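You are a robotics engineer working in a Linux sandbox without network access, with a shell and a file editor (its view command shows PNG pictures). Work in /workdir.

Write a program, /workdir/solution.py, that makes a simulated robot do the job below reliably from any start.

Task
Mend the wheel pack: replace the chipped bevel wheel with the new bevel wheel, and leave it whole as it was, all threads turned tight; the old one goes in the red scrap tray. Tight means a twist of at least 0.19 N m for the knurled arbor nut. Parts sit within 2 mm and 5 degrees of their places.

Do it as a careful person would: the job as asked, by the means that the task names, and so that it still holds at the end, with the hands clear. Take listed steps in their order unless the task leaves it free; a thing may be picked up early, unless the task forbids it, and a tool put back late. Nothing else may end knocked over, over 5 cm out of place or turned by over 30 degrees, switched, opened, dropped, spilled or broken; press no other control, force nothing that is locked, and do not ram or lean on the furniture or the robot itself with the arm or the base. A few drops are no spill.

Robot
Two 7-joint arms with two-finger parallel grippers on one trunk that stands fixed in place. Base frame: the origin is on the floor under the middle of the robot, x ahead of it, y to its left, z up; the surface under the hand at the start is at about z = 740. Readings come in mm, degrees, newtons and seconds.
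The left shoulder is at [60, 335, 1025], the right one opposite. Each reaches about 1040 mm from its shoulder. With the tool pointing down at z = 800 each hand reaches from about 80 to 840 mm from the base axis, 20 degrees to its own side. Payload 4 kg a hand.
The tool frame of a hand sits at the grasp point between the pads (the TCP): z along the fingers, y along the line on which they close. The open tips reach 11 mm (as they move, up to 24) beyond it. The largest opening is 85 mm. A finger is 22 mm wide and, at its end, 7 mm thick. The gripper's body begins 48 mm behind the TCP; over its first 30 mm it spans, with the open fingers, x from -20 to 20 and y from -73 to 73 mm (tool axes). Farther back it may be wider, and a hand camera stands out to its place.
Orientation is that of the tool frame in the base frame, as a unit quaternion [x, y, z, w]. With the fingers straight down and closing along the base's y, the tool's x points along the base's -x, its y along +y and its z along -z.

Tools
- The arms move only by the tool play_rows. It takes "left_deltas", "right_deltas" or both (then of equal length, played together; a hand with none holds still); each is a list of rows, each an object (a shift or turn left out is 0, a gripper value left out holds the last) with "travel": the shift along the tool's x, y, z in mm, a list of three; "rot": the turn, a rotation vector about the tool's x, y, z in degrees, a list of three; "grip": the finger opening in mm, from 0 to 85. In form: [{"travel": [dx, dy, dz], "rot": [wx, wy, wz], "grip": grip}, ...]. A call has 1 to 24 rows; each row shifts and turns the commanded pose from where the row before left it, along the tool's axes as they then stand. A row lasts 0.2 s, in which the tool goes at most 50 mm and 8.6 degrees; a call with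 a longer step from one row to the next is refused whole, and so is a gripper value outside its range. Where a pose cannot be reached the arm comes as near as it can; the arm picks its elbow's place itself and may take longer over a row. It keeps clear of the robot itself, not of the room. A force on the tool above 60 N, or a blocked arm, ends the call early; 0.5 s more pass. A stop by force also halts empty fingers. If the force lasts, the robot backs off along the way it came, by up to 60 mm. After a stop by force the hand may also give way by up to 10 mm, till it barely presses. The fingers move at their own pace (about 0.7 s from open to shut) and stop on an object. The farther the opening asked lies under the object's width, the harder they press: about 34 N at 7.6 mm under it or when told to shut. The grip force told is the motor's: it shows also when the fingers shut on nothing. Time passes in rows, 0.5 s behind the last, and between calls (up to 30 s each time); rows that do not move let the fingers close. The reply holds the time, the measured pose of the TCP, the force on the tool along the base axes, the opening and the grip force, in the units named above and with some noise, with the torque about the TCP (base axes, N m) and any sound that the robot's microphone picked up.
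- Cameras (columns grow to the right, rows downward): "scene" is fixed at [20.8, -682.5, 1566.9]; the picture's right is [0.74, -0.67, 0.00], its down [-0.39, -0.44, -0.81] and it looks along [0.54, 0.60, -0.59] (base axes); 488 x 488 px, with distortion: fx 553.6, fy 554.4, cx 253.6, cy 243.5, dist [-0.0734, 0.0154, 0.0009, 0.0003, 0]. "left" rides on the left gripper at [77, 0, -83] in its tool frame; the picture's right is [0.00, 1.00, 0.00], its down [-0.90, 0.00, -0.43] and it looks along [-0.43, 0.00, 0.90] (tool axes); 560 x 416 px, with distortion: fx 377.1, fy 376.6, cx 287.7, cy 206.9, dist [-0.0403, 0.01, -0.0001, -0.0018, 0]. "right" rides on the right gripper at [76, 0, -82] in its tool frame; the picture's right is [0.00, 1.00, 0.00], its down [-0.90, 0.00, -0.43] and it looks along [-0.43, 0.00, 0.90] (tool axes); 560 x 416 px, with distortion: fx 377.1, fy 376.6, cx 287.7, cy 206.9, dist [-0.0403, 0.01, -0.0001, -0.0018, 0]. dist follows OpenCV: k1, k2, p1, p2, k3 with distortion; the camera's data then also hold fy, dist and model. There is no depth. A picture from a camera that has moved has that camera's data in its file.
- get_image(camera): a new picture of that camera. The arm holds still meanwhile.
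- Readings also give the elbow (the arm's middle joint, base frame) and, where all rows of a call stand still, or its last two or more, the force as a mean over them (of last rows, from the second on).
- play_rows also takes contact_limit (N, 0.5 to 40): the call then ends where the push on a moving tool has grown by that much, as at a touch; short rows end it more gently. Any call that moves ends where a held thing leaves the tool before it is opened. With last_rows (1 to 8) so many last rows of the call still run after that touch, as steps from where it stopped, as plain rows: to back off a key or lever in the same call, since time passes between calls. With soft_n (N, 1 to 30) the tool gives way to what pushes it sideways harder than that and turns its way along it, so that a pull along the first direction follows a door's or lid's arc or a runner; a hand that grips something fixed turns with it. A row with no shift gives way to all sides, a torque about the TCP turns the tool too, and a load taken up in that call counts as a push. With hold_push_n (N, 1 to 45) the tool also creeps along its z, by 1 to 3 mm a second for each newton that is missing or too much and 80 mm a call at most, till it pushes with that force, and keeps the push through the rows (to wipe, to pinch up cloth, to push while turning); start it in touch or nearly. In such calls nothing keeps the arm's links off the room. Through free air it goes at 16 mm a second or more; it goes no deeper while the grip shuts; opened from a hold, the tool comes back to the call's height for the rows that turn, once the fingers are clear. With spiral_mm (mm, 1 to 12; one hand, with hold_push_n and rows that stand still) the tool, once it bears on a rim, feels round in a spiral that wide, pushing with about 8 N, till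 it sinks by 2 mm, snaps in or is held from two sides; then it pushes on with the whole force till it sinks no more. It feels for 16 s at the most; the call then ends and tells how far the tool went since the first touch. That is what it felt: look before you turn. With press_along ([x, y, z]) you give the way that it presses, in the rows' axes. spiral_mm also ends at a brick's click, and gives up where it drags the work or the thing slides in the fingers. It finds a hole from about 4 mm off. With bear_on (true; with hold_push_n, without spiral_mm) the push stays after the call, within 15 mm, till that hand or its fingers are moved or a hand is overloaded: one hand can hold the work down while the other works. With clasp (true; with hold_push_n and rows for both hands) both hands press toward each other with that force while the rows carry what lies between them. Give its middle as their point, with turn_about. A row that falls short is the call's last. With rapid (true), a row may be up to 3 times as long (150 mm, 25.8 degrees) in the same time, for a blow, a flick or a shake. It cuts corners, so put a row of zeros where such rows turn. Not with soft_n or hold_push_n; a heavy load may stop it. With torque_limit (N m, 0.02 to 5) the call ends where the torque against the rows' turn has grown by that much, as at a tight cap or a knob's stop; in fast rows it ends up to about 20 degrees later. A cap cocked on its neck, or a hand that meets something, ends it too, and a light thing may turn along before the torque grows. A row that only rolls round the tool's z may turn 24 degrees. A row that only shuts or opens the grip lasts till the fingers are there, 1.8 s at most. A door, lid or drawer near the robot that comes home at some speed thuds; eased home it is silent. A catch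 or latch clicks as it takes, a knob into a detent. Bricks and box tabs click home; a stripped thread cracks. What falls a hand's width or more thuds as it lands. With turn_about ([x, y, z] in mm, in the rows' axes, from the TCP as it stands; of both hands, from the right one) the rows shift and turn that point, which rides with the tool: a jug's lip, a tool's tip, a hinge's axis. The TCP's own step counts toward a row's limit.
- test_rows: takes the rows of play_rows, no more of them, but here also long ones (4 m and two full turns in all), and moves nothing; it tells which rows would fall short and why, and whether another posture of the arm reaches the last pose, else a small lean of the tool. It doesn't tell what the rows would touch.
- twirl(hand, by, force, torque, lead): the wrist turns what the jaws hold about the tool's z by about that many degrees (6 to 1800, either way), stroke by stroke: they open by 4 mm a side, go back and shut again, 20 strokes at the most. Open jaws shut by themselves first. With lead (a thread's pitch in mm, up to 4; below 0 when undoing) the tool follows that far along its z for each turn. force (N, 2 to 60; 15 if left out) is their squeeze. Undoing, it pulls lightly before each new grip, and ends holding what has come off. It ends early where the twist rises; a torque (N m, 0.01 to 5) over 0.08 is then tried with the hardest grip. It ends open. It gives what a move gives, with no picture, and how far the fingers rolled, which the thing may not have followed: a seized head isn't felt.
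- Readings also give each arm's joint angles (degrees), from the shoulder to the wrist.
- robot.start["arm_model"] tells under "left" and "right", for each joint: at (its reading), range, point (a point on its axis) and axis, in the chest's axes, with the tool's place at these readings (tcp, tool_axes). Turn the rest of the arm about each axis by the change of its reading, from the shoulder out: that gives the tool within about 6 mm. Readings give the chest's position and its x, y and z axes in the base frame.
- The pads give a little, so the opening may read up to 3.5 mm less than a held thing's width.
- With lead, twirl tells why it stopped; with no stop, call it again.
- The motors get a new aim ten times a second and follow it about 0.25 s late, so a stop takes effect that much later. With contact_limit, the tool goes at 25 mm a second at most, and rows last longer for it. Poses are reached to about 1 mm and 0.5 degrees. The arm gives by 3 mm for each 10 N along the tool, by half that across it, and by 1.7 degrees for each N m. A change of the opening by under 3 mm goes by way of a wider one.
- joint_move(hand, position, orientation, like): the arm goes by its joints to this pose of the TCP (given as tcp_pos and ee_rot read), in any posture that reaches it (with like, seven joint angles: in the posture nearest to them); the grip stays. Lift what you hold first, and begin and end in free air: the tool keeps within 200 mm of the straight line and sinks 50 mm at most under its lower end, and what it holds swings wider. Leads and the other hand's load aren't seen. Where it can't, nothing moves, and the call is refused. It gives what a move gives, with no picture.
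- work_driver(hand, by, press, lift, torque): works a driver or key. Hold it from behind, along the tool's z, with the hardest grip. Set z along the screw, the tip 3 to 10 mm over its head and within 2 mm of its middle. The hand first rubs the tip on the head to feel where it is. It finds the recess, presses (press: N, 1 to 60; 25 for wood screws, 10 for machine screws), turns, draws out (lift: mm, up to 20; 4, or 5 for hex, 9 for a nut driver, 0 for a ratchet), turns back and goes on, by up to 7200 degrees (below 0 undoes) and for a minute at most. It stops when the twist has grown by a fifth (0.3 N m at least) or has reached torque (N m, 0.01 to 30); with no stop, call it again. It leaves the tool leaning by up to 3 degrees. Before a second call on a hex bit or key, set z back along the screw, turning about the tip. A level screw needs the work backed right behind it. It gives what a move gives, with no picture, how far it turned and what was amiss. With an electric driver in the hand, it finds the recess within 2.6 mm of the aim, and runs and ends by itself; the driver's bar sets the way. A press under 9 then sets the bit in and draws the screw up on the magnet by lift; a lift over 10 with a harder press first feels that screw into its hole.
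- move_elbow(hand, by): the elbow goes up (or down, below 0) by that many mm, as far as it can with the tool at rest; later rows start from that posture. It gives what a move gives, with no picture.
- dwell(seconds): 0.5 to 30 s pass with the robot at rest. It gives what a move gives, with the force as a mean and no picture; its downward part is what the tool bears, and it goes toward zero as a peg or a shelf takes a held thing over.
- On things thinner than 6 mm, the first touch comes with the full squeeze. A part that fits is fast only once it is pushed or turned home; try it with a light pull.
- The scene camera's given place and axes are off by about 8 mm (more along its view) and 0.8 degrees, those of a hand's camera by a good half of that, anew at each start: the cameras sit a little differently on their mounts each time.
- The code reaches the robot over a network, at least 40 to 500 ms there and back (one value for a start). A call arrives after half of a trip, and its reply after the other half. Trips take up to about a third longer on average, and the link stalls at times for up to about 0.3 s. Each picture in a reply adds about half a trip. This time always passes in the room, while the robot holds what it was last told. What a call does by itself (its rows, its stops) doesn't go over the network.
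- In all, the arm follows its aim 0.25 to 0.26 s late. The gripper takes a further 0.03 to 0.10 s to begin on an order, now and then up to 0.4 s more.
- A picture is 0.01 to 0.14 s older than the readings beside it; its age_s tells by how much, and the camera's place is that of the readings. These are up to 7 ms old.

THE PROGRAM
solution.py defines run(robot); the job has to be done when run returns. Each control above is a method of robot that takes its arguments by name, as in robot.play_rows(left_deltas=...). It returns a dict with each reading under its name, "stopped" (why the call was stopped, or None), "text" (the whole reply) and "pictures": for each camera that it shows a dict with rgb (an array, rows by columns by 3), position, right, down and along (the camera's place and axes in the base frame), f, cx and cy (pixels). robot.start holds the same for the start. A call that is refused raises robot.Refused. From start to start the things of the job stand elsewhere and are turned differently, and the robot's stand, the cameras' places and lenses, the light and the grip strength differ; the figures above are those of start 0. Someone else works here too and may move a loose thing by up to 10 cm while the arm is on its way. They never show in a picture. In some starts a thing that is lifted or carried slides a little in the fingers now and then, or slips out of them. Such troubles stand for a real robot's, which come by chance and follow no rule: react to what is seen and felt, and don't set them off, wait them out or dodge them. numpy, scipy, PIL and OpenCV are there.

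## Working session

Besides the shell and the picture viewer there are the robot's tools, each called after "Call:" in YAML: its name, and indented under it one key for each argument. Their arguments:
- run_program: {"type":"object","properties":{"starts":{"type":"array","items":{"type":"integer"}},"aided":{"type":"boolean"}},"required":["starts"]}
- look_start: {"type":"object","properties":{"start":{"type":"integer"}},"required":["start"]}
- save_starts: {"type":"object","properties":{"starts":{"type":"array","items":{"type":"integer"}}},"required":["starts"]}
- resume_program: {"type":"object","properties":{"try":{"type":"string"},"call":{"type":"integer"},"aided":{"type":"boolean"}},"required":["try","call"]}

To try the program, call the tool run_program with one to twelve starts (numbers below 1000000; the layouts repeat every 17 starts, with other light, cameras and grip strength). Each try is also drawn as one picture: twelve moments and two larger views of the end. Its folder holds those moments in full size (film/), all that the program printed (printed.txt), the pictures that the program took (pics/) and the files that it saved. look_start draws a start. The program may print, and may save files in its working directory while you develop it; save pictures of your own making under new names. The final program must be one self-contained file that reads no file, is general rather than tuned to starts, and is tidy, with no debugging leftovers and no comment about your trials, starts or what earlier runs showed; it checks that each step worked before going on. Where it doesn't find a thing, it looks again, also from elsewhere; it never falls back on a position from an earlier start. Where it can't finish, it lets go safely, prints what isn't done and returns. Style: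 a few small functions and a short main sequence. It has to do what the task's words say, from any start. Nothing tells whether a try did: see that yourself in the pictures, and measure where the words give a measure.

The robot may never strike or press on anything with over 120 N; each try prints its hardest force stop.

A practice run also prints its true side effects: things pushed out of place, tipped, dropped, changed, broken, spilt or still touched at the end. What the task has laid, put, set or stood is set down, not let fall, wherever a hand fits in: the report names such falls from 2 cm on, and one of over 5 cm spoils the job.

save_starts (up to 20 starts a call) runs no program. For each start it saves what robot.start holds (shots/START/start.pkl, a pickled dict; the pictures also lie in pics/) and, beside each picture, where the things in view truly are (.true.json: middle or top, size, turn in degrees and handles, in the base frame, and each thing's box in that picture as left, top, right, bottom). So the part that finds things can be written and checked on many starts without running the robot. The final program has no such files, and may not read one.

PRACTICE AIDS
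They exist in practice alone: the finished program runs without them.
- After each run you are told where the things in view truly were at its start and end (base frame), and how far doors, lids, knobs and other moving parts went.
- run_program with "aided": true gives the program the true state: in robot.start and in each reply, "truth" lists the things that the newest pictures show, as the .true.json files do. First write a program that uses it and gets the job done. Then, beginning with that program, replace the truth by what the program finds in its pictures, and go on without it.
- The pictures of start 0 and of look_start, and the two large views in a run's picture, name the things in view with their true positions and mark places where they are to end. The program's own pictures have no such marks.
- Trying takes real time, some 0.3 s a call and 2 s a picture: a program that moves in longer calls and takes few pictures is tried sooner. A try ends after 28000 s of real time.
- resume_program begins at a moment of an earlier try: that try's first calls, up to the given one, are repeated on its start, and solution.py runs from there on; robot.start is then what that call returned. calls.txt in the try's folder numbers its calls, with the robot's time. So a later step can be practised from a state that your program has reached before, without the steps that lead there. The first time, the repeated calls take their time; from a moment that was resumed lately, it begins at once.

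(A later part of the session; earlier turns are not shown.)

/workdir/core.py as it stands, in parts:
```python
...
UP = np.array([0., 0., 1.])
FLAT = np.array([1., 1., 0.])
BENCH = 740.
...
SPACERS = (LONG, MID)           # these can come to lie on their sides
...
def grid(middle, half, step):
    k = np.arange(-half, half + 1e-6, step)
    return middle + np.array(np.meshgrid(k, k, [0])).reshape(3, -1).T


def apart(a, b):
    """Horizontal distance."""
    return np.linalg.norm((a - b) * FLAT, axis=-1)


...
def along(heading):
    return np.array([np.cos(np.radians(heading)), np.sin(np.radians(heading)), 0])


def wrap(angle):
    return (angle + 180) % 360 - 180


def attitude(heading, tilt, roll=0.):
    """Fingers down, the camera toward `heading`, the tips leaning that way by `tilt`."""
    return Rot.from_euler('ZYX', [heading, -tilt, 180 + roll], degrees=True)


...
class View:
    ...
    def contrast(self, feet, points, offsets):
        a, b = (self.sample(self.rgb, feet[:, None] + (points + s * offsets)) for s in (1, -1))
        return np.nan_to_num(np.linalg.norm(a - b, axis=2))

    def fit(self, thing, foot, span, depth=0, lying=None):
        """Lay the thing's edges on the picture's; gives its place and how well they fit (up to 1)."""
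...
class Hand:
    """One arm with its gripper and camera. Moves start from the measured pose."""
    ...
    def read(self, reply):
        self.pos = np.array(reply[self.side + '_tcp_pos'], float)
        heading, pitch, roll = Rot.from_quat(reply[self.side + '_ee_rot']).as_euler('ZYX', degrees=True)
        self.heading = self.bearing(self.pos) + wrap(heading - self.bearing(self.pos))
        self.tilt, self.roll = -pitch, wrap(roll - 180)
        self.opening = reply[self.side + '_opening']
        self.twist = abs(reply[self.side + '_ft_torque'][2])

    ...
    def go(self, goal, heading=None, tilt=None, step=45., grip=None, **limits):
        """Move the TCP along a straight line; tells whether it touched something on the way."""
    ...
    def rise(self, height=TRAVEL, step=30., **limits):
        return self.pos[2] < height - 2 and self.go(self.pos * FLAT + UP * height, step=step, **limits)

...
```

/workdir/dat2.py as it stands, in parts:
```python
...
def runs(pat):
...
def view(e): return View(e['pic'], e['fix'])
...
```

View /workdir/view/ly.png

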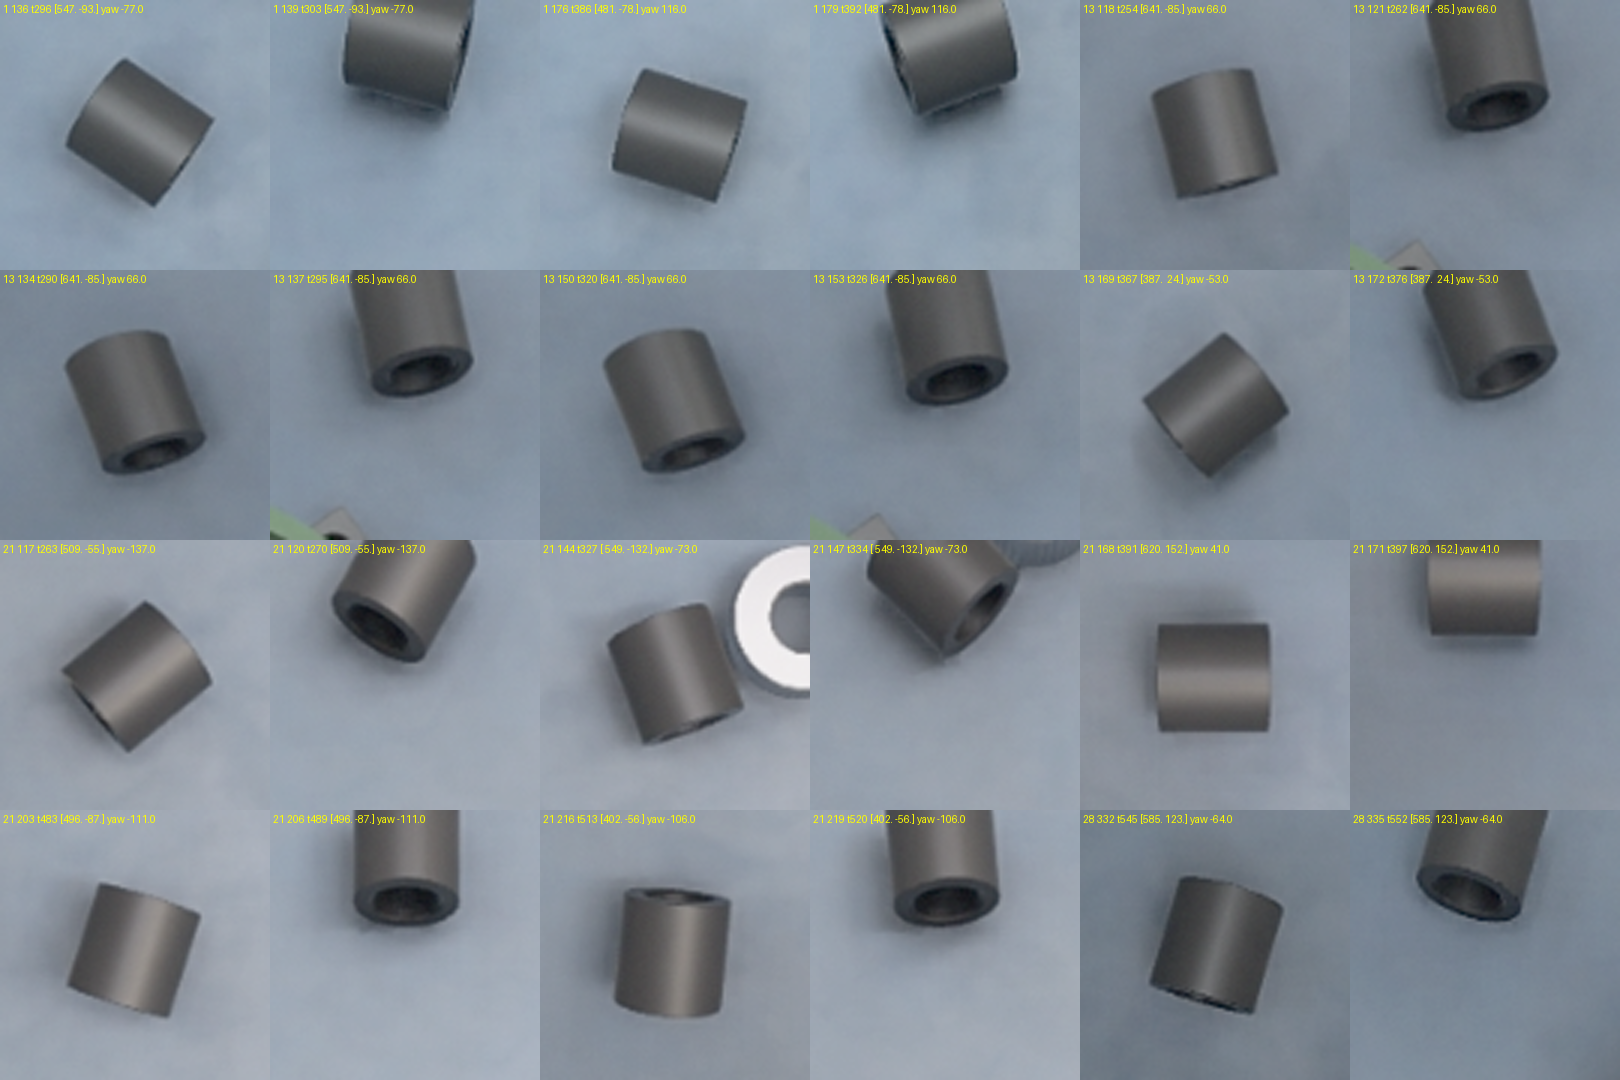

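```bash
cd /workdir && cat > t16.py <<'E'
from dat2 import *
for d, L in runs('01[4-8]_*'):
    last=None
    for i,e in enumerate(L):
        if 'search' not in e['tag']: continue
        for t in SPACERS:
            o=e['true'].get(t.name)
            if not o or not 80<(o.get('tilt') or 0)<100: continue
            c=np.array(o['centre']); v=view(e)
            if apart(c, v.place)>120 or (last is not None and apart(c,last)<3): continue
            last=c
            place=c*FLAT+UP*BENCH+[2,-2,0]
            fits=[v.fit(t,place,7,lying=a)+(a,) for a in range(0,180,10)]
            b=max(fits,key=lambda f:f[1]); other=max((f for f in fits if abs(wrap(2*(f[2]-b[2])))>120),key=lambda f:f[1])
            top=grid(UP*t.width*.9,6,3)
            sh=[v.contrast(b[0][None],top,along(b[2]+k)*3).mean() for k in (0,90)]
            print(d[5:],e['pic']['n'],t.name,c[2],'err',(b[0]-c)[:2],'axis err',wrap(2*(b[2]-o['yaw']-90))/2,'q %.2f other %.2f'%(b[1],other[1]),'shade along %.1f across %.1f'%tuple(sh))
E
python t16.py
```

```text
014_start19 140 long spacer 756.0 err [ 0.1 -0.2] axis err 89.0 q 0.45 other 0.26 shade along 38.4 across 2.4
014_start30 278 long spacer 756.0 err [-0.2 -0.4] axis err -85.0 q 0.45 other 0.26 shade along 40.4 across 3.3
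016_start19 129 long spacer 756.0 err [ 1.  -1.3] axis err -3.0 q 0.48 other 0.40 shade along 4.7 across 44.8
018_start1 136 long spacer 756.0 err [ 0.2 -1.4] axis err 87.0 q 0.51 other 0.29 shade along 52.2 across 4.4
018_start1 176 long spacer 756.0 err [ 0.8 -0.4] axis err -86.0 q 0.50 other 0.30 shade along 51.5 across 3.3
018_start13 118 long spacer 756.0 err [0.5 0.1] axis err 4.0 q 0.51 other 0.39 shade along 3.6 across 34.0
018_start13 169 long spacer 756.0 err [ 1.1 -0.4] axis err 3.0 q 0.47 other 0.42 shade along 3.5 across 39.4
018_start21 117 long spacer 756.0 err [-0.4  1. ] axis err -3.0 q 0.50 other 0.46 shade along 3.5 across 58.4
018_start21 144 long spacer 756.0 err [1.6 1.9] axis err -87.0 q 0.39 other 0.15 shade along 48.1 across 3.1
018_start21 168 long spacer 756.0 err [-1.2  1.5] axis err -1.0 q 0.49 other 0.37 shade along 2.2 across 46.7
018_start21 187 long spacer 756.0 err [-0.6  0.8] axis err 1.0 q 0.61 other 0.56 shade along 1.3 across 56.2
018_start21 216 long spacer 756.0 err [-2.3  1.9] axis err 86.0 q 0.43 other 0.25 shade along 45.4 across 5.2
018_start28 332 long spacer 756.0 err [1.  1.8] axis err -86.0 q 0.45 other 0.21 shade along 34.5 across 3.2
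018_start28 351 long spacer 756.0 err [1.8 3. ] axis err -89.0 q 0.50 other 0.26 shade along 29.3 across 1.4
018_start31 115 long spacer 756.0 err [ 0.8 -0.4] axis err -89.0 q 0.55 other 0.38 shade along 53.9 across 2.2
018_start31 153 long spacer 756.0 err [2.5 1.2] axis err -88.0 q 0.53 other 0.25 shade along 49.5 across 2.7
018_start31 172 long spacer 755.0 err [0.1 0.8] axis err 85.0 q 0.45 other 0.42 shade along 46.8 across 5.4
018_start5 122 long spacer 755.0 err [1.  0.5] axis err 87.0 q 0.46 other 0.29 shade along 47.5 across 3.9
018_start6 119 long spacer 756.0 err [ 0.1 -0.2] axis err -85.0 q 0.45 other 0.33 shade along 59.9 across 5.1
018_start6 159 long spacer 756.0 err [ 1.4 -1.1] axis err -87.0 q 0.57 other 0.57 shade along 59.5 across 3.3
018_start6 178 long spacer 755.0 err [-0.5 -0.7] axis err 86.0 q 0.50 other 0.48 shade along 60.7 across 6.2
018_start7 119 long spacer 756.0 err [ 1.1 -1.6] axis err -87.0 q 0.54 other 0.53 shade along 54.4 across 4.0
```

```bash
cd /workdir && cp core.py old/core_018.py && cat > ex6.py <<'E'

def run(robot):
    h = Hand(robot, 'left'); o = Hand(robot, 'right')
    q = robot.start['left_joint angles']; print(q)
    def jm(hand, pos, att, like):
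        try:
            r = robot.joint_move(hand=hand.side, position=list(map(float, pos)), orientation=att.as_quat().tolist(), like=list(map(float, like)))
            hand.read(r); print('ok', r['t'], np.round(hand.pos), np.round(r[hand.side + '_joint angles']), r['stopped'], hand.opening); return r[hand.side + '_joint angles']
        except robot.Refused as e: print('refused', e)
    jm(h, h.home, attitude(0, 0), [0, 12, 0, 80, 0, 88, 0])
    h.go(h.home, 0, 0)
    jm(h, h.home, attitude(0, 0), [0, 12, 0, 80, 0, 88, 0])
    wrist = h.home + UP * 310
    for tilt, turn in ((85, 140), (85, 0), (0, 0)):
        jm(h, wrist + attitude(0, tilt).apply(UP * 310), attitude(0, tilt), [0, 12, 0, 80, turn, 88 - tilt, -turn])
    # face to face
    def rows(hand, pos, att, n=20):
        a0 = Rot.from_quat(Q[hand.side]); p0 = hand.pos.copy(); d = (a0.inv() * att).as_rotvec()
        T = [a0 * Rot.from_rotvec(d * k / n) for k in range(n + 1)]
        r = robot.play_rows(**{hand.side + '_deltas': [{'travel': T[k].inv().apply((pos - p0) / n).tolist(), 'rot': np.degrees(d / n).tolist()} for k in range(n)]})
        hand.read(r); Q[hand.side] = r[hand.side + '_ee_rot']
        print(hand.side, np.round(hand.pos, 1), np.round(r[hand.side + '_joint angles']), r[hand.side + '_elbow'], r['stopped'], r[hand.side + '_force'], [l for l in r['text'].split('\n') if not l.startswith(('left_', 'right_', 'chest', 't:'))])
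    Q = {'left': attitude(0, 0).as_quat(), 'right': attitude(0, 0).as_quat()}
    m = np.array([450., 0, 1120])
    rows(h, m + [0, 8, 0], attitude(-90, 90) * Rot.from_euler('z', -45, degrees=True))
    rows(o, m + [0, -80, 0], attitude(90, 90) * Rot.from_euler('z', -45, degrees=True))
    for y in (-50, -30, -8):
        rows(o, m + [0, y, 0], attitude(90, 90) * Rot.from_euler('z', -45, degrees=True), 6)
    for c in ('scene', 'right'): robot.get_image(camera=c)
E
cat core.py ex6.py > solution.py
```

```text
(no output)
```

Call:
resume_program:
  try: "018_start7"
  call: 130
  aided: true

```text
start 7: the program ran to its end; ended at 293 s after 13 calls; force stops 0; side effects: wp long is still touched; picture: runs/019_start7/film.png
truly, at the start (base frame, mm): flute wheel middle [655.0, 78.0, 804.0], turned -90.0 degrees; bevel wheel middle [602.0, 222.0, 750.0], turned 88.0 degrees; middle spacer middle [655.0, 78.0, 854.0], turned -90.0 degrees; cup wheel middle [655.0, 78.0, 876.0], turned -90.0 degrees; long spacer middle [655.0, 78.0, 886.0], turned -90.0 degrees; knurled arbor nut middle [655.0, 78.0, 911.0], turned -90.0 degrees; chipped bevel wheel middle [655.0, 78.0, 836.0], turned -90.0 degrees; red scrap tray inside top [587.0, -251.0, 744.0], turned 54.0 degrees; red scrap tray middle [587.0, -251.0, 754.0], turned -126.0 degrees
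truly, at the end (base frame, mm): flute wheel middle [655.0, 78.0, 804.0], turned -90.0 degrees; bevel wheel middle [602.0, 222.0, 750.0], turned 88.0 degrees; middle spacer middle [655.0, 78.0, 854.0], turned -90.0 degrees; cup wheel middle [655.0, 78.0, 876.0], turned -90.0 degrees; long spacer middle [931.0, 89.0, 1128.0], turned -169.0 degrees; knurled arbor nut middle [506.0, -12.0, 748.0], turned -156.0 degrees; chipped bevel wheel middle [655.0, 78.0, 836.0], turned -90.0 degrees; leaflet middle [951.0, 135.0, 873.0], turned -96.0 degrees
[84.0, 71.0, 141.9, 87.8, 114.5, -117.3, -175.2]
refused it found no way there; nothing moved
refused it found no way there; nothing moved
ok 269.3 [ 760.  350. 1373.] [ -21.   12.  -23.   85.  132.    2. -127.] None 30.7
ok 276.7 [ 759.  350. 1372.] [ -15.   12.  -16.   86.  165.    2. -162.] None 30.7
refused it found no way there; nothing moved
left [ 918.9  103.1 1134.4] [ -6.  84. -69.   6. 155. -64. -63.] [476.0, 384.0, 1078.0] None [-0.5, 0.5, -0.3] ['left hand out of reach, approached as far as the arm can: row 15 (row 15: joint 4 at its end (1 is at the shoulder); short by 15.0 mm and 3.0 degrees)', "left joints allow a turn about the tool's z of: [230.0, -110.0]"]
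right [ 449.7  -80.  1120.5] [-51.  56. -70. 113. -56.  48. 175.] [274.2, -604.3, 1263.8] None [-0.9, 1.1, 0.2] ["right joints allow a turn about the tool's z of: [360.0, -110.0]"]
right [ 449.9  -49.8 1120. ] [-48.  63. -79. 114. -51.  36. 170.] [300.0, -615.6, 1218.6] None [0.1, 0.1, -0.3] ["right joints allow a turn about the tool's z of: [360.0, -120.0]"]
right [ 449.1  -29.5 1120. ] [-46.  70. -86. 114. -41.  26. 161.] [322.2, -621.1, 1179.6] None [-0.2, 0.2, -0.1] ["right joints allow a turn about the tool's z of: [360.0, -120.0]"]
right [ 451.1   -9.1 1119.8] [-43.  74. -90. 114. -32.  21. 153.] [347.0, -614.7, 1148.1] None [-0.5, -0.3, -0.6] ["right joints allow a turn about the tool's z of: [360.0, -120.0]"]
```

```bash
cd /workdir && cat > ex6.py <<'E'

def run(robot):
    for side in ('left', 'right'):
        h = Hand(robot, side)
        q = robot.start[side + '_joint angles']; print(side, q)
        def jm(hand, pos, att, like):
            try:
                r = robot.joint_move(hand=hand.side, position=list(map(float, pos)), orientation=att.as_quat().tolist(), like=list(map(float, like)))
                hand.read(r); print('ok', r['t'], np.round(hand.pos), np.round(r[hand.side + '_joint angles']), r['stopped'], hand.opening); return r[hand.side + '_joint angles']
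            except robot.Refused as e: print('refused', e)
        if abs(q[4]) < 90: continue
        h.rise()
        wrist = h.home + UP * 310
        for tilt, turn in ((80, q[4]), (60, 0), (0, 0)):
            jm(h, wrist + attitude(0, tilt).apply(UP * 310), attitude(0, tilt), [0, 12, 0, 86, turn, 82 - tilt, -turn])
E
cat core.py ex6.py > solution.py; grep -n "take_from_bench:arbor" runs/018_start28/trace.txt | tail -2 | cut -c1-200;  grep -n "take_from_bench:cup" runs/018_start31/trace.txt | head -3 | cut -c1-200
```

```text
341:406 671.8 take_from_bench:arbor r [ 406.  -112.9  765.4] F[ 0.8 -0.2 -0.1] Tz 0.03 o42.2 q[ 78  71  84 116 104 -77 -72] [] []
342:407 674.0 take_from_bench:arbor r [ 407.5 -115.3  988. ] F[ 0.8 -0.3 -1.9] Tz -0.01 o42.2 q[ 83  52 103  99 129 -94 -84] [] []
274:324 587.1 take_from_bench:cup/search:cup l [354.6  37.4 982.7] F[-0.5 -1.1 -0.8] Tz 0.02 o85.2 q[  93   88  143  106  111 -117 -175] [] ['left hand out of reach, approached as far as the arm can: 
275:325 587.9 take_from_bench:cup/search:cup l [354.7  37.5 990.3] F[-0.5 -0.4 -0.4] Tz 0.01 o85.2 q[  93   86  143  106  112 -117 -175] [] []
276:326 589.7 take_from_bench:cup/search:cup l [ 401.3  193.2 1089. ] F[0.4 0.3 0.3] Tz 0.01 o85.2 q[  86   61  138  105  128 -100 -157] [] []
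```

Call:
resume_program:
  try: "018_start7"
  call: 130
  aided: true

```text
start 7: the program ran to its end; ended at 266 s after 3 calls; force stops 0; side effects: wp long is still touched; picture: runs/020_start7/film.png
truly, at the start (base frame, mm): flute wheel middle [655.0, 78.0, 804.0], turned -90.0 degrees; bevel wheel middle [602.0, 222.0, 750.0], turned 88.0 degrees; middle spacer middle [655.0, 78.0, 854.0], turned -90.0 degrees; cup wheel middle [655.0, 78.0, 876.0], turned -90.0 degrees; long spacer middle [655.0, 78.0, 886.0], turned -90.0 degrees; knurled arbor nut middle [655.0, 78.0, 911.0], turned -90.0 degrees; chipped bevel wheel middle [655.0, 78.0, 836.0], turned -90.0 degrees; red scrap tray inside top [587.0, -251.0, 744.0], turned 54.0 degrees; red scrap tray middle [587.0, -251.0, 754.0], turned -126.0 degrees
truly, at the end (base frame, mm): flute wheel middle [655.0, 78.0, 804.0], turned -90.0 degrees; bevel wheel middle [602.0, 222.0, 750.0], turned 88.0 degrees; middle spacer middle [655.0, 78.0, 854.0], turned -90.0 degrees; cup wheel middle [655.0, 78.0, 876.0], turned -90.0 degrees; long spacer middle [771.0, 350.0, 1335.0], turned -105.0 degrees; knurled arbor nut middle [506.0, -12.0, 748.0], turned -156.0 degrees; chipped bevel wheel middle [655.0, 78.0, 836.0], turned -90.0 degrees; red scrap tray inside top [587.0, -251.0, 744.0], turned 54.0 degrees; red scrap tray middle [587.0, -251.0, 754.0], turned -126.0 degrees
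left [84.0, 71.0, 141.9, 87.8, 114.5, -117.3, -175.2]
ok 265.4 [ 755.  350. 1347.] [  10.   11.   16.   86.  115.   -7. -117.] None 31.3
refused it found no way there; nothing moved
refused it found no way there; nothing moved
right [-24.8, 12.4, -27.3, 85.9, 5.7, 82.8, -2.5]
```

```bash
cd /workdir && cat > ex6.py <<'E'

def run(robot):
    h = Hand(robot, 'left')
    def jm(tilt, like, dz=0):
        pos, att = h.home + UP * (310 + dz) + attitude(0, tilt).apply(UP * 310), attitude(0, tilt)
        try:
            r = robot.joint_move(hand=h.side, position=list(map(float, pos)), orientation=att.as_quat().tolist(), **({'like': list(map(float, like))} if like else {}))
            h.read(r); print(tilt, like, 'ok', r['t'], np.round(h.pos), np.round(r['left_joint angles']), r['stopped'], [l for l in r['text'].split('\n') if not l.startswith(('left_', 'right_', 'chest', 't:'))]); return r['left_joint angles']
        except robot.Refused as e: print(tilt, like, 'refused', e)
    jm(80, [0, 12, 0, 86, 114, 2, -114])
    for tilt in (70, 60, 45, 30, 0):
        q = jm(tilt, [0, 12, 0, 86, 0, 82 - tilt, 0])
        if q and abs(q[4]) < 60: break
    for tilt in (100, 110):
        q = jm(tilt, [0, 12, 0, 86, 0, 82 - tilt, 0])
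    for tilt in (60, 0):
        q = jm(tilt, [0, 12, 0, 86, 0, 82 - tilt, 0])
    for tilt in (60, 0):
        q = jm(tilt, None)
E
cat core.py ex6.py > solution.py
```

```text
(no output)
```

Call:
resume_program:
  try: "018_start7"
  call: 130
  aided: true

```text
start 7: the program ran to its end; ended at 289 s after 12 calls; force stops 0; side effects: wp long is still touched; picture: runs/021_start7/film.png
truly, at the start (base frame, mm): flute wheel middle [655.0, 78.0, 804.0], turned -90.0 degrees; bevel wheel middle [602.0, 222.0, 750.0], turned 88.0 degrees; middle spacer middle [655.0, 78.0, 854.0], turned -90.0 degrees; cup wheel middle [655.0, 78.0, 876.0], turned -90.0 degrees; long spacer middle [655.0, 78.0, 886.0], turned -90.0 degrees; knurled arbor nut middle [655.0, 78.0, 911.0], turned -90.0 degrees; chipped bevel wheel middle [655.0, 78.0, 836.0], turned -90.0 degrees; red scrap tray inside top [587.0, -251.0, 744.0], turned 54.0 degrees; red scrap tray middle [587.0, -251.0, 754.0], turned -126.0 degrees
truly, at the end (base frame, mm): flute wheel middle [655.0, 78.0, 804.0], turned -90.0 degrees; bevel wheel middle [602.0, 222.0, 750.0], turned 88.0 degrees; middle spacer middle [655.0, 78.0, 854.0], turned -90.0 degrees; cup wheel middle [655.0, 78.0, 876.0], turned -90.0 degrees; long spacer middle [441.0, 350.0, 1073.0], turned -90.0 degrees; knurled arbor nut middle [506.0, -12.0, 748.0], turned -156.0 degrees; chipped bevel wheel middle [655.0, 78.0, 836.0], turned -90.0 degrees; red scrap tray inside top [587.0, -251.0, 744.0], turned 54.0 degrees; red scrap tray middle [587.0, -251.0, 754.0], turned -126.0 degrees
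80 [0, 12, 0, 86, 114, 2, -114] ok 265.4 [ 755.  350. 1347.] [  10.   11.   16.   86.  115.   -7. -117.] None []
70 [0, 12, 0, 86, 0, 12, 0] refused it found no way there; nothing moved
60 [0, 12, 0, 86, 0, 22, 0] refused it found no way there; nothing moved
45 [0, 12, 0, 86, 0, 37, 0] refused it found no way there; nothing moved
30 [0, 12, 0, 86, 0, 52, 0] refused it found no way there; nothing moved
0 [0, 12, 0, 86, 0, 82, 0] refused it found no way there; nothing moved
100 [0, 12, 0, 86, 0, -18, 0] ok 272.4 [ 756.  350. 1454.] [ -6.  11.  -4.  86.  10. -17.  -9.] None []
110 [0, 12, 0, 86, 0, -28, 0] ok 273.9 [ 741.  350. 1506.] [ -5.  11.  -2.  86.   6. -27.  -6.] None []
60 [0, 12, 0, 86, 0, 22, 0] ok 277.3 [ 719.  350. 1245.] [-7. 11. -5. 86. -4. 23.  6.] None []
0 [0, 12, 0, 86, 0, 82, 0] ok 281.1 [ 451.  350. 1090.] [-3. 11.  0. 86. -0. 83.  3.] None []
60 None ok 284.9 [ 719.  350. 1245.] [-4. 11. -1. 86. -6. 23.  8.] None []
0 None ok 288.8 [ 450.  350. 1090.] [-3. 11.  0. 86. -0. 83.  3.] None []
```

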